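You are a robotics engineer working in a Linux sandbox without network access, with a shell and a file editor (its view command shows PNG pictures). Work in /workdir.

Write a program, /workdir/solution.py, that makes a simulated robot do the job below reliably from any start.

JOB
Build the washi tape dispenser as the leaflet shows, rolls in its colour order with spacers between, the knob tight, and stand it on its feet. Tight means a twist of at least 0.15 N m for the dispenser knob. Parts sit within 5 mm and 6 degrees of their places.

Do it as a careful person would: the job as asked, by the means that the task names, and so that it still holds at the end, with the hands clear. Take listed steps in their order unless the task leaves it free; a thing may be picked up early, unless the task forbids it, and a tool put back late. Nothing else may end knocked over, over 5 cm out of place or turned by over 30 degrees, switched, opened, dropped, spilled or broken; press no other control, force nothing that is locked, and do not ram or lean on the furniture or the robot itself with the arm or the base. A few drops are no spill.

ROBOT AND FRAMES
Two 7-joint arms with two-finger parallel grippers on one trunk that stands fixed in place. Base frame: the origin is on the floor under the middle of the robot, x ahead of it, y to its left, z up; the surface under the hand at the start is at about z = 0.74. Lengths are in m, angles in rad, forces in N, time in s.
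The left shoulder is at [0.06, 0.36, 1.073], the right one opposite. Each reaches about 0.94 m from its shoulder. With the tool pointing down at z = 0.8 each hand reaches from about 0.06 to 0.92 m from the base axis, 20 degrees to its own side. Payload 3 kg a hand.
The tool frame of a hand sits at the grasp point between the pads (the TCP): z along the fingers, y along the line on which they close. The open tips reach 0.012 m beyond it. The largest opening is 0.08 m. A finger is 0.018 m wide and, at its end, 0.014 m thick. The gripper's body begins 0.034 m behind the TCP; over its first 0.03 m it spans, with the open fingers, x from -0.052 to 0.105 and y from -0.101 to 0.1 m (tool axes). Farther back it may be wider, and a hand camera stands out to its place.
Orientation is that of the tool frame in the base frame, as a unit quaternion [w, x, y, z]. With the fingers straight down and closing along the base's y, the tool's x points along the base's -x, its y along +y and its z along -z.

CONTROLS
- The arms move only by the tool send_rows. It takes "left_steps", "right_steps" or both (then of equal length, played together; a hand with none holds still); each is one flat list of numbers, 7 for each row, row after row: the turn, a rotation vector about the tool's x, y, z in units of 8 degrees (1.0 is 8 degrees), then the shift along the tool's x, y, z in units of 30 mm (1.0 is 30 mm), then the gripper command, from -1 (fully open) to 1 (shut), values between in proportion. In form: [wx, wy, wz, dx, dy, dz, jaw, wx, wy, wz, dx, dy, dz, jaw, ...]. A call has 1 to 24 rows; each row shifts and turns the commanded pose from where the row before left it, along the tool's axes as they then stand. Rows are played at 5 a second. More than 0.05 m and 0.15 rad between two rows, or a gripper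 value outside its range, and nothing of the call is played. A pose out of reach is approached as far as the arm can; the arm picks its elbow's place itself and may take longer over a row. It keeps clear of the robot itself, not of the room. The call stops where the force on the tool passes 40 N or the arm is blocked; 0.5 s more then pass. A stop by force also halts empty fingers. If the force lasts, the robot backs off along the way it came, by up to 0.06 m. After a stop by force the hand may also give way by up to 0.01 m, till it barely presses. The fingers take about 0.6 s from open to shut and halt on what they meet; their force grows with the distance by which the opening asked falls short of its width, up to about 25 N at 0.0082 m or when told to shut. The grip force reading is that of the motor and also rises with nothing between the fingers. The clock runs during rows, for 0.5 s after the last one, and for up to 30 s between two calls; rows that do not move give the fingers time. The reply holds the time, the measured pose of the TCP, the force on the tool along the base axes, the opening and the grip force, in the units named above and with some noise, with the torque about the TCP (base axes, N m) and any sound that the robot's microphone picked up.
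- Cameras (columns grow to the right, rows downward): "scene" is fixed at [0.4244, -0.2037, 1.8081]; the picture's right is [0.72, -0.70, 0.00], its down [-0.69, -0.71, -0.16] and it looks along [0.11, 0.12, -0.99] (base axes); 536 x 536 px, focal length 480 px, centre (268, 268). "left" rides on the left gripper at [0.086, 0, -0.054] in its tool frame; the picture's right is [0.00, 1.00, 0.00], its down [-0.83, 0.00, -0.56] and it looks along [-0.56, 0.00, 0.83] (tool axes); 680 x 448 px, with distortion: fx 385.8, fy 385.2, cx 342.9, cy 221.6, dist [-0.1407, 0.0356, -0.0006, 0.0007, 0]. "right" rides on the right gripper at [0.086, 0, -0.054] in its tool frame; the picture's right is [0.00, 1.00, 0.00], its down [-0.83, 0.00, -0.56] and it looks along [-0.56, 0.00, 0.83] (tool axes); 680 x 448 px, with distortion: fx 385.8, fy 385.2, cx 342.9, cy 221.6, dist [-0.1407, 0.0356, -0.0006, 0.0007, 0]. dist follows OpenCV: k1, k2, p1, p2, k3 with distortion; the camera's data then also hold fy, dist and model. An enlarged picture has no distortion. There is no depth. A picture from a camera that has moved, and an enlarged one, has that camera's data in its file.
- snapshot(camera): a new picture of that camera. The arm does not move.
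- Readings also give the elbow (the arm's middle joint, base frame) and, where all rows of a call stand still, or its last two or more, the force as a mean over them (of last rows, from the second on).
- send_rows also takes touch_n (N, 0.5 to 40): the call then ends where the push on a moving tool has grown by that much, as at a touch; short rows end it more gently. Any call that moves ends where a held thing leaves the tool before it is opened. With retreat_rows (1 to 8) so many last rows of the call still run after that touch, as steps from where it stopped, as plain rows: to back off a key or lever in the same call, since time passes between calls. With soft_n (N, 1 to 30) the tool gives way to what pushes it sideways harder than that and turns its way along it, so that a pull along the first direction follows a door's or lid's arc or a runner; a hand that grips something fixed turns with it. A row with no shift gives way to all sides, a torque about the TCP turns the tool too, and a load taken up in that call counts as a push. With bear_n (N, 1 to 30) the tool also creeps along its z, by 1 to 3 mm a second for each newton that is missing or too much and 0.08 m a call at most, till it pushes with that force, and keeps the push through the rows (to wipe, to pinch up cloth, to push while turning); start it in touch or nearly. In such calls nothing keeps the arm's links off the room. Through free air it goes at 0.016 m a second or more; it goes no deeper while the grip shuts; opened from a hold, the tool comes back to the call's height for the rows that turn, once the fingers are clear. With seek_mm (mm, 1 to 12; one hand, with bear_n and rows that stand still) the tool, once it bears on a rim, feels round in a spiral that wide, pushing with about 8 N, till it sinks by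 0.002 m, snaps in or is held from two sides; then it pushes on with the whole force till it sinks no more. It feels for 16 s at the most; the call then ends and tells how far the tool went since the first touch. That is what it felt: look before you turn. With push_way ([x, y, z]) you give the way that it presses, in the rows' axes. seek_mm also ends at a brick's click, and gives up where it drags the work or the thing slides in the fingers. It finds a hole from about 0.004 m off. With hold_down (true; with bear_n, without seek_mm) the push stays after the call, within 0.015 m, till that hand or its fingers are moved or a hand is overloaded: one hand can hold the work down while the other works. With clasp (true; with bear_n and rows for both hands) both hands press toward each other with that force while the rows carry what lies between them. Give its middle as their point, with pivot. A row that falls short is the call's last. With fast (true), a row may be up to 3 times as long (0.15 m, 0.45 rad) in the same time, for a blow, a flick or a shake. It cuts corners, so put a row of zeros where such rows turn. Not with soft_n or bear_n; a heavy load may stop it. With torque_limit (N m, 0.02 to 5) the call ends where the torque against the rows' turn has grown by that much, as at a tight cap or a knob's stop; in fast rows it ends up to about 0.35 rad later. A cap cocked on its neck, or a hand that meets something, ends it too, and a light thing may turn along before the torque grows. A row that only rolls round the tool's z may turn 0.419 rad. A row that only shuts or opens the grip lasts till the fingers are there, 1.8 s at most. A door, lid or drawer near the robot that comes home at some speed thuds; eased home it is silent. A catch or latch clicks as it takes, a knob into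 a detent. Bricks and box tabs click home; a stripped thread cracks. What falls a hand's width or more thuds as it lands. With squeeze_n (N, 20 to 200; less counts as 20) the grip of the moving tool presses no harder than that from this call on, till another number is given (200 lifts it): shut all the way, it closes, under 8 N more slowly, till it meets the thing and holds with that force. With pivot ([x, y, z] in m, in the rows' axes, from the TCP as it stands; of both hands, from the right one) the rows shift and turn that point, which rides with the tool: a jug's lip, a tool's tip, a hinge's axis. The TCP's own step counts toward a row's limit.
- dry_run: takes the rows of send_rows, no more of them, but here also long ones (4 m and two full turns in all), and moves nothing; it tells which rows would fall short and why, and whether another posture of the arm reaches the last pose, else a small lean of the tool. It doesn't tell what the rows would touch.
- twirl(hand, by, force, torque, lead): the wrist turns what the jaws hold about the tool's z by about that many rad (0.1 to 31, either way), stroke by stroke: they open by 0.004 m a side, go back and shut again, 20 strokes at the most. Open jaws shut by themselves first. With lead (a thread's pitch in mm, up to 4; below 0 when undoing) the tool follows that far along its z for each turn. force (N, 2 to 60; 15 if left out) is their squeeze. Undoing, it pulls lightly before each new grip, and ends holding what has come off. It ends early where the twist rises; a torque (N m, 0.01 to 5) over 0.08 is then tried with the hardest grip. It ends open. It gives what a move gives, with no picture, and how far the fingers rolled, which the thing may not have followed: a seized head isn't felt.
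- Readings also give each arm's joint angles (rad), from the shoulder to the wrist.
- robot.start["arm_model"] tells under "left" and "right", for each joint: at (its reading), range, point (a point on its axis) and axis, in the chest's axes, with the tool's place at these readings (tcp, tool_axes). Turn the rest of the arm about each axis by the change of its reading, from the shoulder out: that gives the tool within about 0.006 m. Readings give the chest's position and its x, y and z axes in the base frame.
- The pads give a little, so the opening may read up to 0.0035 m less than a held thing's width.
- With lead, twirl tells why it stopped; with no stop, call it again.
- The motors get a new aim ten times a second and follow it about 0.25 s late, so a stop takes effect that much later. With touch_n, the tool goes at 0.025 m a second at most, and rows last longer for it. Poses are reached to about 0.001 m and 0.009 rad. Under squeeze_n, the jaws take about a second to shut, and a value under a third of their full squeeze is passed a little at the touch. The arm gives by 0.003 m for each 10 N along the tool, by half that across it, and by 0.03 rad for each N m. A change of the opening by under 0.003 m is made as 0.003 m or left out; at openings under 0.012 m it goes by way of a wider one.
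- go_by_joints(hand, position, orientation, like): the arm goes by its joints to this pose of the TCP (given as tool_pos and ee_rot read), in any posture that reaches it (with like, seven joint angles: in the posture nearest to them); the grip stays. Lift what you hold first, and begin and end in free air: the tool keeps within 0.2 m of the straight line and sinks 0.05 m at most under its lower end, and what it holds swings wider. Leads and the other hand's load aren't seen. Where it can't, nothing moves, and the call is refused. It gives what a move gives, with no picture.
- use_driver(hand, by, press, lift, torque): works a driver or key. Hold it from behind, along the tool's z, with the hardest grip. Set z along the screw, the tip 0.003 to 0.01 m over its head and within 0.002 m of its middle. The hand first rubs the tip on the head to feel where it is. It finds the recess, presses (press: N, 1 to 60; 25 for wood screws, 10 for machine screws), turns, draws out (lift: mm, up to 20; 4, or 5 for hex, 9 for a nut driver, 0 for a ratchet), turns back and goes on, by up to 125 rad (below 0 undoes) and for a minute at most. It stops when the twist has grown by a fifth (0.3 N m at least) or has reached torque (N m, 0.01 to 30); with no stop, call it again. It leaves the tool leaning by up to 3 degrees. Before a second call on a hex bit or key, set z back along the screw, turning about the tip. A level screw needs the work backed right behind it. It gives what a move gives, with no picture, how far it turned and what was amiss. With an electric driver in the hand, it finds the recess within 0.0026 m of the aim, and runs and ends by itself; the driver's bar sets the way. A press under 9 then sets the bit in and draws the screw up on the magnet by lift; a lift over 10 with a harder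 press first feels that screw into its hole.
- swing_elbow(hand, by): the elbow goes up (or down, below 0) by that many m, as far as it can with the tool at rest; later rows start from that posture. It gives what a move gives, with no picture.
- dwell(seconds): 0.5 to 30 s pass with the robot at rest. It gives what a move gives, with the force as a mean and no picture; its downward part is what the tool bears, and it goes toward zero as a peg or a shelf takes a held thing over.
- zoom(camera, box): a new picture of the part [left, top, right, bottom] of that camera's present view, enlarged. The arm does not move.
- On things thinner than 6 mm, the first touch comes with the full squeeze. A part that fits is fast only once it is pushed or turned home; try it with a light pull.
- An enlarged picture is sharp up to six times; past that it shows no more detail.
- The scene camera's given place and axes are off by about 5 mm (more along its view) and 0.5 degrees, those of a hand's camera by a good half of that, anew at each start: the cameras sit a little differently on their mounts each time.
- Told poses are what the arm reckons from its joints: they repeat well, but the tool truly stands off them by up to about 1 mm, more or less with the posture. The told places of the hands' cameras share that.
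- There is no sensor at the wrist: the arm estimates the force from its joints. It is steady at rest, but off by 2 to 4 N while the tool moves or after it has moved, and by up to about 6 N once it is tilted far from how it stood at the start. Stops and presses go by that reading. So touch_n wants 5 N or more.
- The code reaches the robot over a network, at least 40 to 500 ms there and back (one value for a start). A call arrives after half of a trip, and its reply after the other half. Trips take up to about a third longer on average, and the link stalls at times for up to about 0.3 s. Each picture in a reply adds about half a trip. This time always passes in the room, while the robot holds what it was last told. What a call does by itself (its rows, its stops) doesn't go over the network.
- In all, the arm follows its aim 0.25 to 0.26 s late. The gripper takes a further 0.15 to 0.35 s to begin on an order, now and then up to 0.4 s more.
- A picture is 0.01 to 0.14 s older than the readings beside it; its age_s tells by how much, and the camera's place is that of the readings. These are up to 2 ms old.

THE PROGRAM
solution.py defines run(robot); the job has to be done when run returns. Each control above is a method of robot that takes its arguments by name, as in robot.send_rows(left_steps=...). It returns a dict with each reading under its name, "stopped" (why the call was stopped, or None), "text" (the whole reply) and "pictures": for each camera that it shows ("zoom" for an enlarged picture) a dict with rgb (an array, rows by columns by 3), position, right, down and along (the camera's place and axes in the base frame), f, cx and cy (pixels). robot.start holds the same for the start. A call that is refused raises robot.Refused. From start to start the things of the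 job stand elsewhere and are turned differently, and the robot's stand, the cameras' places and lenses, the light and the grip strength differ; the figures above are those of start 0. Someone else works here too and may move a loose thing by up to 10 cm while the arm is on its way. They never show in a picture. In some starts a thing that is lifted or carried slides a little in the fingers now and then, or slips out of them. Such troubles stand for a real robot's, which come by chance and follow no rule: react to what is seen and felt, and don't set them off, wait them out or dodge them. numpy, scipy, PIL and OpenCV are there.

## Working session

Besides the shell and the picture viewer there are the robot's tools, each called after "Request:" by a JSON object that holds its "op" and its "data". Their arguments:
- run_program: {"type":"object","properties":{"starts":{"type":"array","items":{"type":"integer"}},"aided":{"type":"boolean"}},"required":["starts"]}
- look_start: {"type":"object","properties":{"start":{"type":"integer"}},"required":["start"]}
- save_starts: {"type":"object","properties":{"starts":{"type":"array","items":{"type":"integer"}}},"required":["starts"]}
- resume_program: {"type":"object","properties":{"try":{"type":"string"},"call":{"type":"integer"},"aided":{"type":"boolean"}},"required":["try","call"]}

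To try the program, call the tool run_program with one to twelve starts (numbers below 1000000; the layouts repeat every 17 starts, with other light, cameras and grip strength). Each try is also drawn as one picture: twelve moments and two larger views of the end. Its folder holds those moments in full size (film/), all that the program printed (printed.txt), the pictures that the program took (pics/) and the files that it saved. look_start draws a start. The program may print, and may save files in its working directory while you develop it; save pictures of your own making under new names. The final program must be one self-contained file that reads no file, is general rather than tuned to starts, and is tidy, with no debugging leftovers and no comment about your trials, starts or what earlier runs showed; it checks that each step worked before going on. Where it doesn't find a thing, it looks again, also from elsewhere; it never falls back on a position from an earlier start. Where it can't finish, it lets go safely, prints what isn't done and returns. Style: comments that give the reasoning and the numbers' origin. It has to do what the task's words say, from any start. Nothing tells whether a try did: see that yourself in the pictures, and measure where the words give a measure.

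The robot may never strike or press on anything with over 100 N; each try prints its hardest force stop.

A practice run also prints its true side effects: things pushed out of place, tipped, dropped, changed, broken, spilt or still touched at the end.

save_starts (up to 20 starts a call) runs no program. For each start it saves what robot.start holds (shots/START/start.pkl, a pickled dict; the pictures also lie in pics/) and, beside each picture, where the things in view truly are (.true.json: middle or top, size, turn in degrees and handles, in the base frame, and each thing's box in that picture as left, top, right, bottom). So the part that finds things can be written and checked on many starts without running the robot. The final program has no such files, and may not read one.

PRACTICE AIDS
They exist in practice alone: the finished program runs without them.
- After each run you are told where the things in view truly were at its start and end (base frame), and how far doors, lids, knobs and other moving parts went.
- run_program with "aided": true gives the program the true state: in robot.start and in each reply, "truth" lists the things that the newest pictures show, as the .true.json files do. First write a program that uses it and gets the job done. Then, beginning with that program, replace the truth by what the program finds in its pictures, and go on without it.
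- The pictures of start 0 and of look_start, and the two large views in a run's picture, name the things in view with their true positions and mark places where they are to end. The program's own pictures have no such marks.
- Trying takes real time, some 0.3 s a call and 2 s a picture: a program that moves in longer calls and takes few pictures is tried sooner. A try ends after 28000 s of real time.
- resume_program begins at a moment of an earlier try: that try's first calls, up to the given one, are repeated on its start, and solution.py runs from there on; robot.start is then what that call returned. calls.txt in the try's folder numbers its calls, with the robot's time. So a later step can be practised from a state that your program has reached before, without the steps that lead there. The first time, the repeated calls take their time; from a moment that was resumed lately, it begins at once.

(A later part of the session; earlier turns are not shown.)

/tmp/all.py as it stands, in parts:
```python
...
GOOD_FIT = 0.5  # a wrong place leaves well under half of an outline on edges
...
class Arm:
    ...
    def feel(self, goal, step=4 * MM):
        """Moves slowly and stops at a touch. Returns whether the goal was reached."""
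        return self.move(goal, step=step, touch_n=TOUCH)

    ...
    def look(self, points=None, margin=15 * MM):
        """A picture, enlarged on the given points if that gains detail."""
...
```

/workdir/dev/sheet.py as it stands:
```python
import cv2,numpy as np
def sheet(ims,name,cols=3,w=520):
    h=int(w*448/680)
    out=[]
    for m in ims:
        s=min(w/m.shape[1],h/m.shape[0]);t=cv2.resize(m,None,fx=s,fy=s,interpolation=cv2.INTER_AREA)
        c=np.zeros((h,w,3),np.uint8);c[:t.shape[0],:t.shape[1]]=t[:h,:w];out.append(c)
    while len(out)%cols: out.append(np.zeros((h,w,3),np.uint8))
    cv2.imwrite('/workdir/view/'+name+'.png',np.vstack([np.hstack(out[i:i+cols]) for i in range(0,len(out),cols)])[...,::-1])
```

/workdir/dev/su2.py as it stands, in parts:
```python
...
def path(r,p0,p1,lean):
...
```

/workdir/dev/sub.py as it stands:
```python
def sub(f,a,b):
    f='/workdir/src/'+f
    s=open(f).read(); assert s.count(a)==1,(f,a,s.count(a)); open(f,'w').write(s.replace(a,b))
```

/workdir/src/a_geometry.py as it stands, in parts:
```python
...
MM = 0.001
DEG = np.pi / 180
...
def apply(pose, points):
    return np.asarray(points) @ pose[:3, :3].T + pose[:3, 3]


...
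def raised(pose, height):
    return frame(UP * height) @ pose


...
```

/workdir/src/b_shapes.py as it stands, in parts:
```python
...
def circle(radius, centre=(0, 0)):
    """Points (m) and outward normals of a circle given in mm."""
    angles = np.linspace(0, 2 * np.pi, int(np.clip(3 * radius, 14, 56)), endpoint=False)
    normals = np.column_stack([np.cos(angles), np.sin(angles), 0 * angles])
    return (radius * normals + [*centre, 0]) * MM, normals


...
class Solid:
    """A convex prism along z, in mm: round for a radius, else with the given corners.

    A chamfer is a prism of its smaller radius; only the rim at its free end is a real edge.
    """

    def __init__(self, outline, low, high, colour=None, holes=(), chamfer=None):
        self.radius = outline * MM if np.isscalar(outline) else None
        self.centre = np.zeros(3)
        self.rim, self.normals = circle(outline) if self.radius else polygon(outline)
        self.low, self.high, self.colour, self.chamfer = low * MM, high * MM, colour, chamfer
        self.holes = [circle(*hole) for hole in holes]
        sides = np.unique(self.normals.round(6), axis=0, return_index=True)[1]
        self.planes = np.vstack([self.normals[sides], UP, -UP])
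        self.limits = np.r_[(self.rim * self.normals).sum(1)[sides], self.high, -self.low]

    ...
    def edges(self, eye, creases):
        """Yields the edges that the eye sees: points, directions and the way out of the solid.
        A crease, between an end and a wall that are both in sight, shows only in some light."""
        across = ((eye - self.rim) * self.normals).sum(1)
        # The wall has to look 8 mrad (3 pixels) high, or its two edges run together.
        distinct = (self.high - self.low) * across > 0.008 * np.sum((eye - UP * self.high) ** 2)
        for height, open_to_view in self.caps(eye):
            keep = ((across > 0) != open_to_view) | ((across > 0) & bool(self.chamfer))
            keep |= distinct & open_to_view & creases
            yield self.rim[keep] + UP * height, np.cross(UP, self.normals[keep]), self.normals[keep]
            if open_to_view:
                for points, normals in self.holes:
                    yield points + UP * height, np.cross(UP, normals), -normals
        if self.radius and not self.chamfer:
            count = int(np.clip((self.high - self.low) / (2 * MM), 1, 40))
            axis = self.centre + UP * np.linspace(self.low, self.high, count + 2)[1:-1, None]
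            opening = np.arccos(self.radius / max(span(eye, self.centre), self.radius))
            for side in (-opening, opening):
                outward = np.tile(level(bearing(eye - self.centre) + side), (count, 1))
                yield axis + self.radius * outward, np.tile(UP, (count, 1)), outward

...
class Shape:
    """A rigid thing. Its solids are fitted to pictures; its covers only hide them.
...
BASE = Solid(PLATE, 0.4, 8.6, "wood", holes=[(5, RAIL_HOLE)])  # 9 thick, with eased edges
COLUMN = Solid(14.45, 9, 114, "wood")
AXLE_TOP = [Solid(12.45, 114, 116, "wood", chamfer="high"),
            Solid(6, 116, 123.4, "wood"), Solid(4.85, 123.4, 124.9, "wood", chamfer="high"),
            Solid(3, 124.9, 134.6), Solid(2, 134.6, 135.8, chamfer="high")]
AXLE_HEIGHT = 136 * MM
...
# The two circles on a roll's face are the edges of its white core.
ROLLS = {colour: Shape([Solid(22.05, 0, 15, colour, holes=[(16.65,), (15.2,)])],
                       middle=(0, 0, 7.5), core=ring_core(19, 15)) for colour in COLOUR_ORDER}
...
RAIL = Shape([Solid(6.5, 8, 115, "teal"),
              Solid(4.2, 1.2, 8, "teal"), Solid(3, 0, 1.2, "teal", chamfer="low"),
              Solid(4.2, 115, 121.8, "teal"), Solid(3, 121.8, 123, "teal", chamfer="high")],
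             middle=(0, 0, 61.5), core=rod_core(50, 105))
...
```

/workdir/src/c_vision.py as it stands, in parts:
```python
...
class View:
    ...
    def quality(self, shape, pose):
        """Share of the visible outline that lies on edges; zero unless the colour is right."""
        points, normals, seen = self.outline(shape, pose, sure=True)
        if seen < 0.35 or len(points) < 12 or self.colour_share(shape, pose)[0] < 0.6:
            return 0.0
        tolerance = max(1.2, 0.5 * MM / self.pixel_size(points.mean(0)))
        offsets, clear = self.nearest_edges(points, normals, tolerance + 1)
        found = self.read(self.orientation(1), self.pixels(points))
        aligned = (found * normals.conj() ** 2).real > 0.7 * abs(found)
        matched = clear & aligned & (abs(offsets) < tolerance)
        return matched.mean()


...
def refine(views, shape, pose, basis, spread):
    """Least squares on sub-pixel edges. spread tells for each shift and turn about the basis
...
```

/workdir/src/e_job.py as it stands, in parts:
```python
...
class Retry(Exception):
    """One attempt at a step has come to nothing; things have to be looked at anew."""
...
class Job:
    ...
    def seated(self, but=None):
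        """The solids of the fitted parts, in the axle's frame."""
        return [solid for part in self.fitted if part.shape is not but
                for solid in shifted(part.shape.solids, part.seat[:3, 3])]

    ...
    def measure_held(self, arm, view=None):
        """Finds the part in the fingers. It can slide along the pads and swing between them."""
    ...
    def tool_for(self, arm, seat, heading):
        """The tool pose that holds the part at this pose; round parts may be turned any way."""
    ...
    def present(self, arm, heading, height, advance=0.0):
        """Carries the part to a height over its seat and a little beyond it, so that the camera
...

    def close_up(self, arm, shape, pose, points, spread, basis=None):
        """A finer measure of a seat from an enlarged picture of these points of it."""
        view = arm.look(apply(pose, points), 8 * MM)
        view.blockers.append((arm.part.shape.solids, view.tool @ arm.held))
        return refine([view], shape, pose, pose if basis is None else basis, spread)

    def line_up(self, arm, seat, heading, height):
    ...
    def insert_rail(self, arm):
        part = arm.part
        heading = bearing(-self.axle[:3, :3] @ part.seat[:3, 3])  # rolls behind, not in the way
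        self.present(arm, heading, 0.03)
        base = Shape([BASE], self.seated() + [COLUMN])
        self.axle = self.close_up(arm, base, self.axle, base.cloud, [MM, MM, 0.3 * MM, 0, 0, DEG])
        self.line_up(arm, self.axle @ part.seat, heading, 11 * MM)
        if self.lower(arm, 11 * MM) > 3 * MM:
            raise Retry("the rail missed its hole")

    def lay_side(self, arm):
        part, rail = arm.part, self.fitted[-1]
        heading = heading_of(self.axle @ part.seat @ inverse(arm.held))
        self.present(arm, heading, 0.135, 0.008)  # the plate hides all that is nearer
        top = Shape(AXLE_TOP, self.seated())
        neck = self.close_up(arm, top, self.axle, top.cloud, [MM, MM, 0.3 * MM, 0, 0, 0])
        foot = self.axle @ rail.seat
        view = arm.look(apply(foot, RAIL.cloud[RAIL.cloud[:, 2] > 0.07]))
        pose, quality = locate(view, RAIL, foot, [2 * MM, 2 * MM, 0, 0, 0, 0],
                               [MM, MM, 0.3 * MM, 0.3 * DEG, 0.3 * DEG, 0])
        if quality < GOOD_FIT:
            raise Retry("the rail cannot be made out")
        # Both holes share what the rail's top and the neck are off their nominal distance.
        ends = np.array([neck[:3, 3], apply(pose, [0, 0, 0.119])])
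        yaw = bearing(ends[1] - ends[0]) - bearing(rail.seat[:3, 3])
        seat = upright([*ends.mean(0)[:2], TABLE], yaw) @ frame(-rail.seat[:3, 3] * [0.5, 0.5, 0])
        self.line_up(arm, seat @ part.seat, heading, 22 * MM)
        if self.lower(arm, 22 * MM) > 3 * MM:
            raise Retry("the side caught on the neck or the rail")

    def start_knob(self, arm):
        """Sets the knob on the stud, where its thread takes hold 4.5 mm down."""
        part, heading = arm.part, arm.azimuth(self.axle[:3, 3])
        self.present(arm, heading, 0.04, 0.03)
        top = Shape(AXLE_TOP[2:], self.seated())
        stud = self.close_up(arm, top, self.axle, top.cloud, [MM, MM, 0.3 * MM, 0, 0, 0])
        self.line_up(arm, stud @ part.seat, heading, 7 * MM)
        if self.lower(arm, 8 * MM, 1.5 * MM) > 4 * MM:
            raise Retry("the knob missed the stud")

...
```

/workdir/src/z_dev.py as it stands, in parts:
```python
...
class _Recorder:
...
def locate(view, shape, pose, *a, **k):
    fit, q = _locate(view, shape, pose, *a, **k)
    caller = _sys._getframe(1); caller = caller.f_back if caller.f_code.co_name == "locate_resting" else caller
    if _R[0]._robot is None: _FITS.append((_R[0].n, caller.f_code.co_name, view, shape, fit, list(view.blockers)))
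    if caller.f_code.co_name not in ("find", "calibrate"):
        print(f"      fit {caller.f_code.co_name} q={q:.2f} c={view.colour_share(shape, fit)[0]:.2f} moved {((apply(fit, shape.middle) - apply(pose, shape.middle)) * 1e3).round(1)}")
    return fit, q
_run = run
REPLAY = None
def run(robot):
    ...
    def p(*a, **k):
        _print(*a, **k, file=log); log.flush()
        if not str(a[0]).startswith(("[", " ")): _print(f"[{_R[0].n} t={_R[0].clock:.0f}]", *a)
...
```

```bash
cd /workdir; cat dev/t3.py dev/lib.py dev/t_find.py dev/pics.py dev/replay.py; ls runs
```

```text
from lib import *
ims=[]
for run in sys.argv[1:]:
  for r,v in cases(run,'see_axle'):
    job=Job.__new__(Job);parts=leaflet_steps();job.fitted=parts[:r['fitted']];sh=job.dispenser()
    if r['part']: v.blockers.append(([p for p in parts if p.name==r['part']][0].shape.solids,v.tool@r['held']))
    t0=time.time();g=frame([.002,-.003,0])@r['guess'];p,q=locate_resting(v,sh,g,8*MM,25*DEG);t=[t for t in r['truth'] if 'axle' in t['name']][0]
    print(run[-2:],r['n'],r['side'],r['fitted'],'q %.2f (%.2f) c %.2f'%(q,r['q'],v.colour_share(sh,p)[0]),((apply(p,[-.0125,-.002,.068])-t['centre'])*1e3).round(1),'yaw %.1f'%(np.degrees(bearing(p[:3,0]))-t['yaw']-90),'%.1fs'%(time.time()-t0))
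    ims.append(crop(v,sh,p,500))
sheet(ims[3:20:2][:9],'t3',3,660)
"""dev: loads the concatenated sources"""
import glob,sys,pickle,json,time
src=''.join(open(f).read() for f in sorted(glob.glob('/workdir/src/[a-y]_*.py')))
open('/tmp/all.py','w').write(src)
exec(compile(src,'/tmp/all.py','exec'))
from sheet import sheet
np.set_printoptions(precision=4,suppress=True,linewidth=200)
def overlay(view,items,im=None,k=1):
    im=view.picture['rgb'].copy() if im is None else im
    if k!=1 and im.shape[1]==view.extent[0]: im=cv2.resize(im,None,fx=k,fy=k,interpolation=cv2.INTER_CUBIC)
    for shape,pose in items:
        P,_,_=view.outline(shape,pose)
        for u in view.pixels(P): cv2.circle(im,tuple(int(round(((v+.5)*k-.5)*16)) for v in u),14,(255,0,0),-1,cv2.LINE_AA,4)
    return im
def crop(view,shape,pose,size=400):
    q=view.quality(shape,pose);P,_,_=view.outline(shape,pose)
    if len(P)<2: return view.picture['rgb']
    u=view.pixels(P);c=(u.max(0)+u.min(0))/2;h=(u.max(0)-u.min(0)).max()/2*1.15+4;k=size/2/h
    im=cv2.warpAffine(view.picture['rgb'],np.array([[k,0,size*.76-k*c[0]],[0,k,size/2-k*c[1]]]),(int(size*1.52),size),flags=cv2.INTER_CUBIC)
    P,N,_=view.outline(shape,pose);S=view.outline(shape,pose,True)[0]
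    tol=max(1.2,.5*MM/view.pixel_size(P.mean(0)));o,cl=view.nearest_edges(P,N,tol+1);f=view.read(view.orientation(1),view.pixels(P))
    m=cl&((f*N.conj()**2).real>.7*abs(f))&(abs(o)<tol);S={tuple(x) for x in S.round(7)};s=np.array([tuple(x) in S for x in P.round(7)])
    for p,a,b in zip((view.pixels(P)-c)*k+[size*.76,size/2],m,s):
        cv2.circle(im,tuple(int(round(v*16)) for v in p),22,((0,255,0) if a else (255,0,0)) if b else ((0,255,255) if a else (0,0,255)),-1,cv2.LINE_AA,4)
    cv2.putText(im,'%.2f'%q,(5,20),0,.7,(0,0,0),4);cv2.putText(im,'%.2f'%q,(5,20),0,.7,(255,255,0),2)
    return im
from pics import load as load_log
SHAPES=dict(ROLLS,spacer=SPACER,rail=RAIL,side=SIDE,knob=KNOB,axle=AXLE)
_logs={}
def cases(run,caller=None,shape=None):
    """yields (record, view) of a collected run"""
    if run not in _logs: _logs[run]=load_log(run)
    L=_logs[run];seen=set()
    for r in pickle.load(open(f'/workdir/runs/{run}/fits.pkl','rb')):
        if caller and r['caller']!=caller or shape and r['shape'] not in shape or (r['n'],r['shape']) in seen: continue
        seen.add((r['n'],r['shape']))
        n=r['n']
        while not L[n][2].get('pictures'): n-=1
        p=dict(list(L[n][2]['pictures'].values())[0]);p['rgb']=cv2.imdecode(p['rgb'],1)
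        a=Arm.__new__(Arm);a.opening=r['opening']
        yield r,View(p,r['tool'],r['mount'],r['gains'],[(s,r['tool']@T) for s,T in a.fingers()])
def true_of(r,point):
    return min(r['truth'],key=lambda t:np.linalg.norm(np.array(t['centre'])-point))
def ortho(T): return frame(T[:3,3],Rotation.from_matrix(T[:3,:3]).as_matrix())
_cases=cases
def cases(*a,**k):
    for r,v in _cases(*a,**k):
        for key in ('tool','mount','guess','fit','held'):
            if r[key] is not None: r[key]=ortho(r[key])
        yield r,View(v.picture,r['tool'],r['mount'],r['gains'],[(s,ortho(T)) for s,T in v.blockers])
from lib import *
MOUNT=frame([.086,0,-.054],np.array([[0,1,0],[-.827,0,-.562],[-.562,0,.827]]).T)
def gains(pic):
    px=pic['rgb'][:300].reshape(-1,3).astype(np.float32);v=px.sum(1);m=np.median(px[v>np.percentile(v,70)],0);return (200/m).astype(np.float32)
ims=[];cr=[];GOOD=sys.modules['lib'].GOOD_FIT=.4
for i in map(int,sys.argv[1:]):
    s=pickle.load(open(f'/workdir/shots/{i}/start.pkl','rb'))
    for c in('left','right'):
        j=json.load(open(glob.glob(f'/workdir/shots/{i}/pics/*{c}.true.json')[0]));j=j if isinstance(j,list) else j['things']
        p=s['pictures'][c];tool=frame(s[c+'_tool_pos'],np.array([p['right'],p['down'],p['along']]).T@MOUNT[:3,:3].T)
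        v=View(p,tool,MOUNT,gains(p),[]);t0=time.time();out=[];items=[];mid=[]
        L=[(k,ROLLS[k],.004,3) for k in ROLLS]+[('knob',KNOB,.004,4),('rail',RAIL_IN_BLOCK,.008,2)] if c=='left' else [('spacer',SPACER,.012,8),('side',SIDE,.012,6)]
        for n,sh,z,cnt in L+[('axle',AXLE,0,3)]:
            F=find(v,sh,upright([tool[0,3]+.05,tool[1,3],.74+z]),.45,cnt)
            tr=[np.array(t['centre']) for t in j if n in t['name'] and 'tray' not in t['name']]
            o=[]
            for T,q in F:
                m=apply(T,sh.middle if n not in('axle','side') else [-.0125,-.002,0]);e=min([span(m,t) for t in tr],default=9);o.append('%.2f(%.0f)'%(q,e*1e3));items.append((sh,T));cr.append(crop(v,sh,T)) if n in('pink','green','knob','rail','axle') else 0
                if n!='axle':mid.append(m)
            out.append(n+':'+','.join(o))
        T,q=find_tray(v,np.mean(mid,0));items.append((TRAY,T));tr=[t for t in j if 'tray' in t['name'] and (('grey' in t['name'])==(c=='left'))]
        print(i,c,'%.1fs'%(time.time()-t0),*out,'tray %.2f'%q,[(round(span(T[:3,3],t['centre'])*1e3),round(np.degrees(bearing(T[:3,0]))-t['yaw']-90)) for t in tr])
        ims.append(overlay(v,items))
sheet(ims[:12],'a',3,680)
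sheet(cr[:20],'b',4,480)
"""dev: pics.py RUN a-b,c : sheet of recorded pictures"""
import sys,pickle,cv2,numpy as np
sys.path.insert(0,'/workdir/dev')
from sheet import sheet
def load(run):
    out=[]
    with open(f'/workdir/runs/{run}/rec.pkl','rb') as f:
        while True:
            try: out.append(pickle.load(f))
            except EOFError: return out
if __name__=='__main__':
    L=load(sys.argv[1]); rng=[tuple(map(int,w.split('-'))) for w in sys.argv[2].split(',')]
    ims=[]
    for n,(name,kw,r) in enumerate(L):
        if any(a[0]<=n<=a[-1] for a in rng):
            for k,p in r.get('pictures',{}).items():
                im=cv2.imdecode(p['rgb'],1); cv2.putText(im,f'{n} {k}',(5,22),0,.7,(0,0,0),4);cv2.putText(im,f'{n} {k}',(5,22),0,.7,(255,255,0),2); ims.append(im)
    print(len(ims)); sheet(ims[:12],'pics',3 if len(ims)>4 else 2,600 if len(ims)>4 else 680)
"""dev: replays a recorded run offline with the solution that made it (or the current sources) and shows fits.
usage: replay.py RUN filter(comma list of caller names or call numbers a-b) [cur] """
import sys,glob,re,os,io,contextlib
run_name=sys.argv[1]; want=sys.argv[2].split(',') if len(sys.argv)>2 else []
cur='cur' in sys.argv[3:]
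if cur: src=''.join(open(f).read() for f in sorted(glob.glob('/workdir/src/[a-z]_*.py')))
else: src=open(f'/workdir/runs/{run_name}/solution.py').read()
open('/tmp/rep.py','w').write(src)
exec(compile(src,'/tmp/rep.py','exec'))
sys.path.insert(0,'/workdir/dev')
from sheet import sheet
lib=open('/workdir/dev/lib.py').read(); exec(lib[lib.index('def overlay'):])
log=_load(f'/workdir/runs/{run_name}/rec.pkl')
_R[0]=_Recorder(None,log,10**6)
buf=io.StringIO()
try:
    with contextlib.redirect_stdout(sys.stdout if 'v' in sys.argv[3:] else buf): _run(_R[0])
except SystemExit as e: print(e)
rng=[tuple(map(int,w.split('-'))) for w in want if w[0].isdigit()]; names=[w for w in want if not w[0].isdigit()]
ims=[]
for n,caller,view,shape,fit,bl in _FITS:
    if names and caller not in names: continue
    if rng and not any(r[0]<=n<=r[-1] for r in rng): continue
    view.blockers=bl
    im=crop(view,shape,fit); cv2.putText(im,f'{n} {caller}',(5,im.shape[0]-8),0,.6,(0,0,0),4);cv2.putText(im,f'{n} {caller}',(5,im.shape[0]-8),0,.6,(255,255,0),1); ims.append(im)
print(len(ims),'fits')
if ims: sheet(ims[:12],'rep',3 if len(ims)>4 else 2,600)
002_start3
003_start1
004_start1
005_start1
006_start1
007_start1
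008_start1
009_start1
010_start1
011_start2
011_start3
012_start2
012_start3
```

```bash
cd /workdir && cat dev/sub.py && python - <<'E'
import sys; sys.path.insert(0,'dev')
from sub import sub
sub('e_job.py','''    def close_up(self, arm, shape, pose, points, spread, basis=None):
        """A finer measure of a seat from an enlarged picture of these points of it."""
        view = arm.look(apply(pose, points), 8 * MM)
        view.blockers.append((arm.part.shape.solids, view.tool @ arm.held))
        return refine([view], shape, pose, pose if basis is None else basis, spread)
''','''    def close_up(self, arm, shape, pose, points=None):
        """A finer measure of a seat, from an enlarged picture of it or of these points of it."""
        view = arm.look(apply(pose, shape.cloud if points is None else points), 8 * MM)
        view.blockers.append((arm.part.shape.solids, view.tool @ arm.held))
        turn, tilt = DEG * (not shape.round), 0.3 * DEG * (shape is RAIL)
        pose, quality = locate(view, shape, pose, [2 * MM, 2 * MM, 0, 0, 0, 2 * turn],
                               [MM, MM, 0.3 * MM, tilt, tilt, turn])
        if quality < GOOD_FIT:
            raise Retry("the seat cannot be made out")
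        return pose
''')
sub('e_job.py','''        self.present(arm, heading, 0.03)
        base = Shape([BASE], self.seated() + [COLUMN])
        self.axle = self.close_up(arm, base, self.axle, base.cloud, [MM, MM, 0.3 * MM, 0, 0, DEG])
''','''        self.present(arm, heading, AXLE_HEIGHT + 0.02)
        if not arm.feel(self.tool_for(arm, raised(self.axle @ part.seat, 0.03), heading), 5 * MM):
            raise Retry("the rail met something on the way down")
        self.measure_held(arm)
        self.axle = self.close_up(arm, Shape([BASE], self.seated() + [COLUMN]), self.axle)
''')
sub('e_job.py','''        top = Shape(AXLE_TOP, self.seated())
        neck = self.close_up(arm, top, self.axle, top.cloud, [MM, MM, 0.3 * MM, 0, 0, 0])
        foot = self.axle @ rail.seat
        view = arm.look(apply(foot, RAIL.cloud[RAIL.cloud[:, 2] > 0.07]))
        pose, quality = locate(view, RAIL, foot, [2 * MM, 2 * MM, 0, 0, 0, 0],
                               [MM, MM, 0.3 * MM, 0.3 * DEG, 0.3 * DEG, 0])
        if quality < GOOD_FIT:
            raise Retry("the rail cannot be made out")
''','''        neck = self.close_up(arm, Shape(AXLE_TOP, self.seated()), self.axle)
        pose = self.close_up(arm, RAIL, self.axle @ rail.seat, RAIL.cloud[RAIL.cloud[:, 2] > 0.07])
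''')
sub('e_job.py','''        top = Shape(AXLE_TOP[2:], self.seated())
        stud = self.close_up(arm, top, self.axle, top.cloud, [MM, MM, 0.3 * MM, 0, 0, 0])
''','''        stud = self.close_up(arm, Shape(AXLE_TOP[3:], self.seated()), self.axle)
''')
sub('z_dev.py','''_run = run
''','''_fit = Job.fit
SKIP_RINGS = False
Job.fit = lambda s, p: None if SKIP_RINGS and p.is_ring else _fit(s, p)
_run = run
''')
E
python dev/t_find.py 0 1 2 3 4 5 6 7 8 9 10 11 12 13 14 15 16
```

```text
def sub(f,a,b):
    f='/workdir/src/'+f
    s=open(f).read(); assert s.count(a)==1,(f,a,s.count(a)); open(f,'w').write(s.replace(a,b))
0 left 2.0s pink:0.60(7) orange:0.70(7) yellow:0.75(8) green:0.65(9) blue:0.66(7) purple:0.68(8) knob:0.98(7),0.56(330),0.52(319) rail:0.98(6) axle:0.82(7) tray 0.52 []
0 right 3.0s spacer:1.00(2),0.98(3),0.98(2),0.97(2),0.95(3) side:0.92(1),0.49(269) axle:0.78(0) tray 0.73 [(2, 0)]
1 left 2.5s pink:0.69(1) orange:0.70(2) yellow:0.77(2) green:0.69(0) blue:0.71(2) purple:0.65(2) knob:1.00(1) rail:0.90(2) axle: tray 0.61 [(2, 0)]
1 right 3.0s spacer:1.00(1),0.99(1) side:0.97(1) axle: tray 0.65 []
2 left 2.0s pink:0.70(4) orange:0.66(4) yellow:0.81(4) green:0.65(2) blue:0.67(4) purple:0.63(3) knob:1.00(4) rail:0.95(4) axle:0.84(4) tray 0.58 []
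2 right 3.3s spacer:1.00(2),1.00(3),1.00(2),1.00(2),1.00(1) side:0.97(2) axle:0.81(2) tray 0.82 [(3, 1)]
3 left 1.9s pink:0.66(3) orange:0.75(3) yellow:0.87(4) green:0.77(3) blue:0.70(4) purple:0.65(3) knob:1.00(3) rail:0.96(3) axle:0.88(2) tray 0.48 []
3 right 2.8s spacer:1.00(3),1.00(2),1.00(4),1.00(2),0.99(3) side:0.94(4),0.57(341) axle:0.76(3) tray 0.82 [(5, 0)]
4 left 1.8s pink:0.66(6) orange:0.67(5) yellow:0.83(5) green:0.74(5) blue:0.74(5) purple:0.68(4) knob:1.00(6) rail:0.94(7) axle:0.87(5) tray 0.47 [(8, 0)]
4 right 2.7s spacer:1.00(4),0.91(3),0.90(3),0.88(3),0.85(2),0.42(191) side:0.94(2),0.42(262) axle:0.75(4) tray 0.74 []
5 left 1.9s pink:0.75(1) orange:0.79(1) yellow:0.89(3) green:0.74(2) blue:0.71(2) purple:0.64(2) knob:1.00(3) rail:0.93(3) axle:0.77(4) tray 0.67 []
5 right 2.5s spacer:0.97(5),0.95(6),0.95(5),0.94(5),0.94(5) side:0.97(6),0.48(215) axle:0.76(6) tray 0.67 [(8, 0)]
6 left 1.7s pink:0.66(3) orange:0.80(3) yellow:0.73(4) green:0.71(4) blue:0.68(3) purple:0.72(4) knob:1.00(3) rail:0.98(3) axle: tray 0.59 [(5, 0)]
6 right 3.1s spacer:1.00(1),1.00(1),1.00(1),1.00(1),0.95(1) side:0.88(1),0.51(217) axle:0.82(1) tray 0.78 []
7 left 1.9s pink:0.65(6) orange:0.66(5) yellow:0.76(7) green:0.65(6) blue:0.68(6) purple:0.59(6) knob:0.99(7) rail:0.97(6) axle:0.98(7) tray 0.62 []
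7 right 3.0s spacer:1.00(3),1.00(3),1.00(3),1.00(3),0.98(3) side:0.86(4),0.50(289) axle:0.79(3) tray 0.76 [(1, 0)]
8 left 2.0s pink:0.66(4) orange:0.74(5) yellow:0.80(4) green:0.76(4) blue:0.76(4) purple:0.69(5) knob:1.00(3) rail:0.94(2) axle:0.80(4) tray 0.54 []
8 right 3.1s spacer:1.00(1),1.00(1),1.00(1),1.00(0),0.97(2) side:0.96(1),0.46(263) axle:0.86(1) tray 0.80 [(1, 1)]
9 left 2.4s pink:0.64(1) orange:0.67(2) yellow:0.65(2) green:0.66(2) blue:0.75(2) purple:0.53(1) knob:0.97(2) rail:0.97(2) axle: tray 0.61 [(2, 0)]
9 right 3.0s spacer:1.00(3),1.00(3),0.97(4),0.88(4),0.87(2) side:0.87(4),0.59(226) axle:0.84(4) tray 0.73 []
10 left 2.0s pink:0.66(1) orange:0.68(1) yellow:0.75(2) green:0.70(2) blue:0.73(1) purple:0.63(1) knob:1.00(2) rail:0.94(3) axle:0.84(3) tray 0.55 [(5, 0)]
10 right 2.8s spacer:1.00(3),1.00(4),1.00(3),1.00(3),0.97(4) side:0.99(4),0.43(261) axle:0.76(4) tray 0.78 []
11 left 2.0s pink:0.76(5) orange:0.73(4) yellow:0.77(4) green:0.74(3) blue:0.76(3) purple:0.68(4) knob:1.00(5) rail:0.93(5) axle:0.85(5) tray 0.57 []
11 right 3.0s spacer:1.00(1),0.99(1),0.96(0),0.94(0),0.94(2) side:0.94(3) axle:0.79(2) tray 0.66 [(2, 0)]
12 left 1.8s pink:0.67(2) orange:0.76(2) yellow:0.78(3) green:0.68(3) blue:0.65(2) purple:0.75(3) knob:1.00(3) rail:0.96(3) axle:0.95(4) tray 0.53 []
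12 right 3.2s spacer:0.92(2),0.91(2),0.87(2),0.87(2),0.86(2) side:0.93(2),0.47(219) axle:0.85(3) tray 0.70 [(1, 0)]
13 left 2.2s pink:0.68(1) orange:0.74(1) yellow:0.84(0) green:0.73(1) blue:0.71(2) purple:0.64(1) knob:1.00(1) rail:0.92(2) axle:0.85(1) tray 0.60 [(1, 0)]
13 right 2.5s spacer:0.98(3),0.98(4),0.98(3),0.97(4),0.97(4) side:0.95(4),0.45(262) axle:0.86(3) tray 0.84 []
14 left 1.9s pink:0.68(3) orange:0.76(2) yellow:0.80(3) green:0.78(2) blue:0.80(3) purple:0.66(3) knob:1.00(4) rail:0.92(7) axle:0.75(4) tray 0.55 [(7, 1)]
14 right 2.4s spacer:1.00(3),1.00(3),1.00(4),1.00(5),1.00(4) side:0.97(4),0.58(215),0.41(1) axle:0.79(1) tray 0.71 []
15 left 2.0s pink:0.71(2) orange:0.75(2) yellow:0.87(4) green:0.76(3) blue:0.77(2) purple:0.64(2) knob:1.00(2) rail:0.91(30),0.89(4) axle:0.82(1) tray 0.53 [(3, 0)]
15 right 2.7s spacer:1.00(3),1.00(4),1.00(4),1.00(3),1.00(4) side:0.97(3),0.48(333) axle:0.83(1) tray 0.71 []
16 left 2.9s pink:0.70(1) orange:0.76(0) yellow:0.82(2) green:0.80(1) blue:0.71(1) purple:0.71(1) knob:1.00(2) rail:0.95(2) axle: tray 0.58 []
16 right 2.6s spacer:1.00(3),1.00(3),0.99(3),0.93(3),0.91(4) side:0.97(3),0.47(290) axle:0.56(3) tray 0.68 [(3, 0)]
```

```bash
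cd /workdir && python - <<'E'
import sys; sys.path.insert(0,'dev')
from sub import sub
sub('b_shapes.py','''    A chamfer is a prism of its smaller radius; only the rim at its free end is a real edge.
    """

    def __init__(self, outline, low, high, colour=None, holes=(), chamfer=None):''','''    A chamfer is a prism of its smaller radius; only the rim at its free end is a real edge.
    Faint holes have the same colour on both sides of their rim.
    """

    def __init__(self, outline, low, high, colour=None, holes=(), faint=(), chamfer=None):''')
sub('b_shapes.py','''        self.holes = [circle(*hole) for hole in holes]
''','''        self.holes, self.sure_holes = [circle(*hole) for hole in (*holes, *faint)], len(holes)
''')
sub('b_shapes.py','''                for points, normals in self.holes:
                    yield''','''                for points, normals in self.holes[:None if creases else self.sure_holes]:
                    yield''')
sub('b_shapes.py','holes=[(16.65,), (15.2,)])]','holes=[(16.65,)], faint=[(15.2,)])]')
sub('c_vision.py','''        return matched.mean()
''','''        # Long straight edges match even where the thing has slid along them, so the direction
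        # that fits worst counts for half.
        weights = (normals * np.exp(1j * np.arange(12) * 15 * DEG)[:, None]).real ** 2
        return (matched.mean() + (weights @ matched / (weights.sum(1) + 0.5)).min()) / 2
''')
E
python dev/t_find.py 0 1 2 3 4 5 6 7 8 9 10 11 12 13 14 15 16; python dev/t3.py 012_start2 012_start3
```

```text
0 left 2.2s pink: orange:0.59(7) yellow:0.65(8) green:0.61(9) blue:0.56(7) purple:0.60(8) knob:0.97(7),0.52(330),0.51(319) rail:0.93(6) axle:0.81(7) tray 0.50 []
0 right 3.1s spacer:1.00(2),0.97(3),0.97(2),0.95(2),0.93(3) side:0.91(1),0.45(269) axle:0.75(0) tray 0.73 [(2, 0)]
1 left 2.6s pink:0.56(1) orange:0.68(2) yellow:0.64(2) green:0.68(0) blue:0.67(2) purple:0.59(2) knob:0.99(1) rail:0.83(2) axle: tray 0.61 [(2, 0)]
1 right 3.0s spacer:0.99(1),0.97(1) side:0.96(1) axle: tray 0.65 []
2 left 2.0s pink:0.56(4) orange:0.51(4) yellow:0.70(4) green:0.53(2) blue:0.53(4) purple:0.45(3) knob:0.99(4) rail:0.89(4) axle:0.83(4) tray 0.58 []
2 right 3.3s spacer:1.00(2),1.00(1),0.99(2),0.99(2),0.99(3) side:0.96(2) axle:0.75(2) tray 0.82 [(3, 1)]
3 left 1.9s pink:0.53(3) orange:0.61(3) yellow:0.80(4) green:0.66(3) blue:0.56(4) purple:0.49(3) knob:0.99(3) rail:0.86(3) axle:0.85(2) tray 0.48 []
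3 right 3.1s spacer:1.00(2),1.00(3),0.99(2),0.99(4),0.98(3) side:0.92(4),0.48(341) axle:0.63(3) tray 0.82 [(5, 0)]
4 left 2.1s pink:0.52(6) orange:0.52(5) yellow:0.72(5) green:0.66(5) blue:0.60(5) purple:0.53(4) knob:0.99(6) rail:0.91(7) axle:0.83(5) tray 0.47 [(8, 0)]
4 right 3.0s spacer:0.99(4),0.88(3),0.87(3),0.85(3),0.82(2) side:0.92(2),0.49(261) axle:0.71(4) tray 0.75 []
5 left 2.1s pink:0.63(1) orange:0.69(1) yellow:0.83(3) green:0.61(2) blue:0.58(2) purple:0.46(2) knob:0.99(3) rail:0.82(3) axle:0.76(4) tray 0.67 []
5 right 2.7s spacer:0.95(5),0.93(5),0.93(6),0.92(5),0.91(5) side:0.94(6),0.41(215) axle:0.74(6) tray 0.67 [(8, 0)]
6 left 1.8s pink:0.65(3) orange:0.80(3) yellow:0.77(4) green:0.73(4) blue:0.65(3) purple:0.74(4) knob:0.99(3) rail:0.93(3) axle: tray 0.59 [(5, 0)]
6 right 3.2s spacer:1.00(1),1.00(1),1.00(1),0.99(1),0.93(1) side:0.84(1),0.49(217) axle:0.79(1) tray 0.78 []
7 left 1.8s pink:0.51(6) orange:0.50(5) yellow:0.63(7) green:0.51(6) blue:0.53(6) purple: knob:0.97(7) rail:0.92(6) axle:0.96(7) tray 0.60 []
7 right 3.0s spacer:1.00(3),1.00(3),0.99(3),0.99(3),0.97(3) side:0.81(4),0.46(289) axle:0.72(3) tray 0.76 [(1, 0)]
8 left 1.9s pink:0.53(4) orange:0.59(5) yellow:0.69(4) green:0.66(4) blue:0.65(4) purple:0.54(5) knob:0.99(3) rail:0.89(2) axle:0.78(4) tray 0.54 []
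8 right 3.1s spacer:1.00(1),1.00(0),1.00(1),0.99(1),0.95(2) side:0.94(1),0.41(263) axle:0.84(1) tray 0.80 [(1, 1)]
9 left 2.2s pink:0.48(1) orange:0.60(2) yellow:0.48(2) green:0.49(2) blue:0.66(2) purple: knob:0.95(2) rail:0.92(2) axle: tray 0.62 [(2, 0)]
9 right 2.9s spacer:1.00(3),0.99(3),0.95(4),0.84(4),0.83(2) side:0.81(4),0.59(226) axle:0.83(4) tray 0.73 []
10 left 2.1s pink:0.53(1) orange:0.54(1) yellow:0.63(2) green:0.67(2) blue:0.62(1) purple:0.45(1) knob:0.99(2) rail:0.86(3) axle:0.83(3) tray 0.55 [(5, 0)]
10 right 2.9s spacer:0.99(3),0.99(3),0.99(3),0.99(4),0.96(4) side:0.98(4),0.41(261) axle:0.74(4) tray 0.78 []
11 left 2.0s pink:0.63(5) orange:0.62(4) yellow:0.66(4) green:0.68(3) blue:0.67(3) purple:0.59(4) knob:0.99(5) rail:0.86(5) axle:0.83(5) tray 0.57 []
11 right 2.9s spacer:1.00(1),0.98(1),0.94(0),0.91(0),0.91(2) side:0.92(3) axle:0.77(2) tray 0.66 [(2, 0)]
12 left 2.0s pink:0.59(2) orange:0.73(2) yellow:0.71(3) green:0.71(3) blue:0.56(2) purple:0.72(3) knob:0.99(3) rail:0.92(3) axle:0.93(4) tray 0.53 []
12 right 3.2s spacer:0.89(2),0.88(2),0.84(2),0.84(2),0.83(2) side:0.91(2),0.40(219) axle:0.82(3) tray 0.70 [(1, 0)]
13 left 2.3s pink:0.55(1) orange:0.63(1) yellow:0.74(0) green:0.66(1) blue:0.56(2) purple:0.47(1) knob:0.99(1) rail:0.80(2) axle:0.82(1) tray 0.60 [(1, 0)]
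13 right 2.5s spacer:0.97(3),0.97(3),0.97(4),0.95(4),0.95(4) side:0.94(4),0.44(262) axle:0.85(3) tray 0.84 []
14 left 2.0s pink:0.55(3) orange:0.62(2) yellow:0.68(3) green:0.70(2) blue:0.69(3) purple:0.56(3) knob:0.99(4) rail:0.85(7) axle:0.73(4) tray 0.55 [(7, 1)]
14 right 2.6s spacer:0.99(3),0.99(4),0.99(3),0.99(5),0.99(4) side:0.95(4),0.48(215) axle:0.78(1) tray 0.67 []
15 left 2.1s pink:0.58(2) orange:0.66(2) yellow:0.81(4) green:0.70(3) blue:0.70(2) purple:0.48(2) knob:0.99(2) rail:0.60(30),0.58(4) axle:0.82(1) tray 0.53 [(3, 0)]
15 right 2.7s spacer:0.99(3),0.99(4),0.99(3),0.99(4),0.99(4) side:0.96(3),0.44(333) axle:0.81(1) tray 0.71 []
16 left 3.0s pink:0.58(1) orange:0.62(0) yellow:0.75(2) green:0.72(1) blue:0.58(1) purple:0.55(1) knob:0.99(2) rail:0.83(2) axle: tray 0.58 []
16 right 2.7s spacer:0.99(3),0.99(3),0.98(3),0.90(3),0.88(4) side:0.95(3),0.45(288) axle:0.53(3) tray 0.68 [(3, 0)]
t2 32 right 0 q 0.84 (0.89) c 0.99 [ 0.3  0.4 -0.2] yaw -0.1 0.2s
t2 40 right 0 q 0.93 (0.94) c 0.98 [-0.1  0.1 -0.1] yaw -0.0 0.2s
t2 48 left 0 q 0.90 (0.91) c 1.00 [ 0.2 -0.6  0.5] yaw -0.9 0.2s
t2 72 right 1 q 0.76 (0.78) c 0.98 [ 0.4 -0.1  0.1] yaw -0.0 0.3s
t2 94 left 2 q 0.89 (0.89) c 1.00 [0.8 0.2 0.5] yaw -0.2 0.2s
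t2 107 right 3 q 0.67 (0.72) c 1.00 [ 0.1 -0.3 -0.1] yaw 0.5 0.3s
t2 120 left 4 q 0.87 (0.92) c 1.00 [0.7 0.2 0.6] yaw -0.5 0.3s
t2 133 right 5 q 0.60 (0.72) c 0.97 [ 0.  -0.4  0. ] yaw 0.2 0.4s
t2 146 left 6 q 0.84 (0.93) c 1.00 [ 0.7 -0.1  0.7] yaw -1.0 0.4s
t2 159 right 7 q 0.58 (0.71) c 0.98 [0.4 0.1 0. ] yaw 0.2 0.5s
t2 172 left 8 q 0.90 (0.91) c 1.00 [ 0.7 -0.1  0.5] yaw -1.1 0.5s
t2 185 right 9 q 0.58 (0.67) c 0.98 [ 0.3 -0.4  0.1] yaw 0.8 0.6s
t2 198 left 10 q 0.72 (0.83) c 1.00 [ 0.7 -0.6  0.7] yaw -1.0 0.6s
t2 210 left 11 q 0.00 (1.00) c 0.74 [ 0.9 -3.5  0. ] yaw 15.5 0.5s
t2 229 right 12 q 0.90 (0.28) c 0.88 [ 1.3 -1.3  0. ] yaw 0.4 0.7s
t2 255 right 12 q 0.87 (0.46) c 0.84 [ 0.6  0.1 -0.4] yaw 0.4 0.7s
t2 270 right 12 q 0.89 (0.57) c 0.85 [ 0.2 -0.1 -0.3] yaw 0.4 0.8s
t2 283 right 12 q 0.88 (0.37) c 0.92 [ 0.1  0.1 -0.2] yaw 0.5 0.8s
t2 299 right 12 q 0.91 (0.53) c 0.92 [ 0.6 -0.3 -0.3] yaw 0.5 0.7s
t2 323 right 12 q 0.91 (0.34) c 0.94 [ 0.4  0.5 -0.3] yaw 0.4 0.8s
t3 31 left 0 q 0.90 (0.93) c 0.99 [0.7 1.5 0.2] yaw -0.5 0.2s
t3 39 left 0 q 0.92 (0.95) c 0.99 [1.9 0.7 0.3] yaw -1.3 0.2s
t3 46 left 0 q 0.91 (0.92) c 0.99 [1.6 0.6 0.4] yaw -1.3 0.2s
t3 59 right 1 q 0.70 (0.72) c 0.96 [ 0.7 -0.   0.2] yaw 0.4 0.2s
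t3 107 right 1 q 0.72 (0.72) c 0.96 [0.3 0.6 0.2] yaw 0.2 0.3s
t3 120 right 1 q 0.77 (0.77) c 0.96 [0.2 0.6 0.4] yaw 1.0 0.2s
t3 133 left 2 q 0.87 (0.88) c 0.99 [2.2 1.  0.3] yaw -1.6 0.2s
t3 146 right 3 q 0.60 (0.70) c 0.99 [0.  0.5 0.3] yaw 0.4 0.3s
t3 170 right 3 q 0.62 (0.72) c 0.99 [1.  0.1 0.3] yaw 0.9 0.3s
t3 205 right 3 q 0.60 (0.70) c 0.99 [0.7 0.5 0.3] yaw 0.4 0.3s
```

```bash
cd /workdir && python dev/t_find.py 9 7 15 && ls view
```

```text
9 left 2.2s pink:0.48(1) orange:0.60(2) yellow:0.48(2) green:0.49(2) blue:0.66(2) purple: knob:0.95(2) rail:0.92(2) axle: tray 0.62 [(2, 0)]
9 right 3.1s spacer:1.00(3),0.99(3),0.95(4),0.84(4),0.83(2) side:0.81(4),0.59(226) axle:0.83(4) tray 0.73 []
7 left 1.9s pink:0.51(6) orange:0.50(5) yellow:0.63(7) green:0.51(6) blue:0.53(6) purple: knob:0.97(7) rail:0.92(6) axle:0.96(7) tray 0.60 []
7 right 3.0s spacer:1.00(3),1.00(3),0.99(3),0.99(3),0.97(3) side:0.81(4),0.46(289) axle:0.72(3) tray 0.76 [(1, 0)]
15 left 2.0s pink:0.58(2) orange:0.66(2) yellow:0.81(4) green:0.70(3) blue:0.70(2) purple:0.48(2) knob:0.99(2) rail:0.60(30),0.58(4) axle:0.82(1) tray 0.53 [(3, 0)]
15 right 2.7s spacer:0.99(3),0.99(4),0.99(3),0.99(4),0.99(4) side:0.96(3),0.44(333) axle:0.81(1) tray 0.71 []
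a.png
b.png
pics.png
rep.png
rep2.png
sc0.png
sc1.png
sc2.png
t1.png
t2.png
t3.png
```

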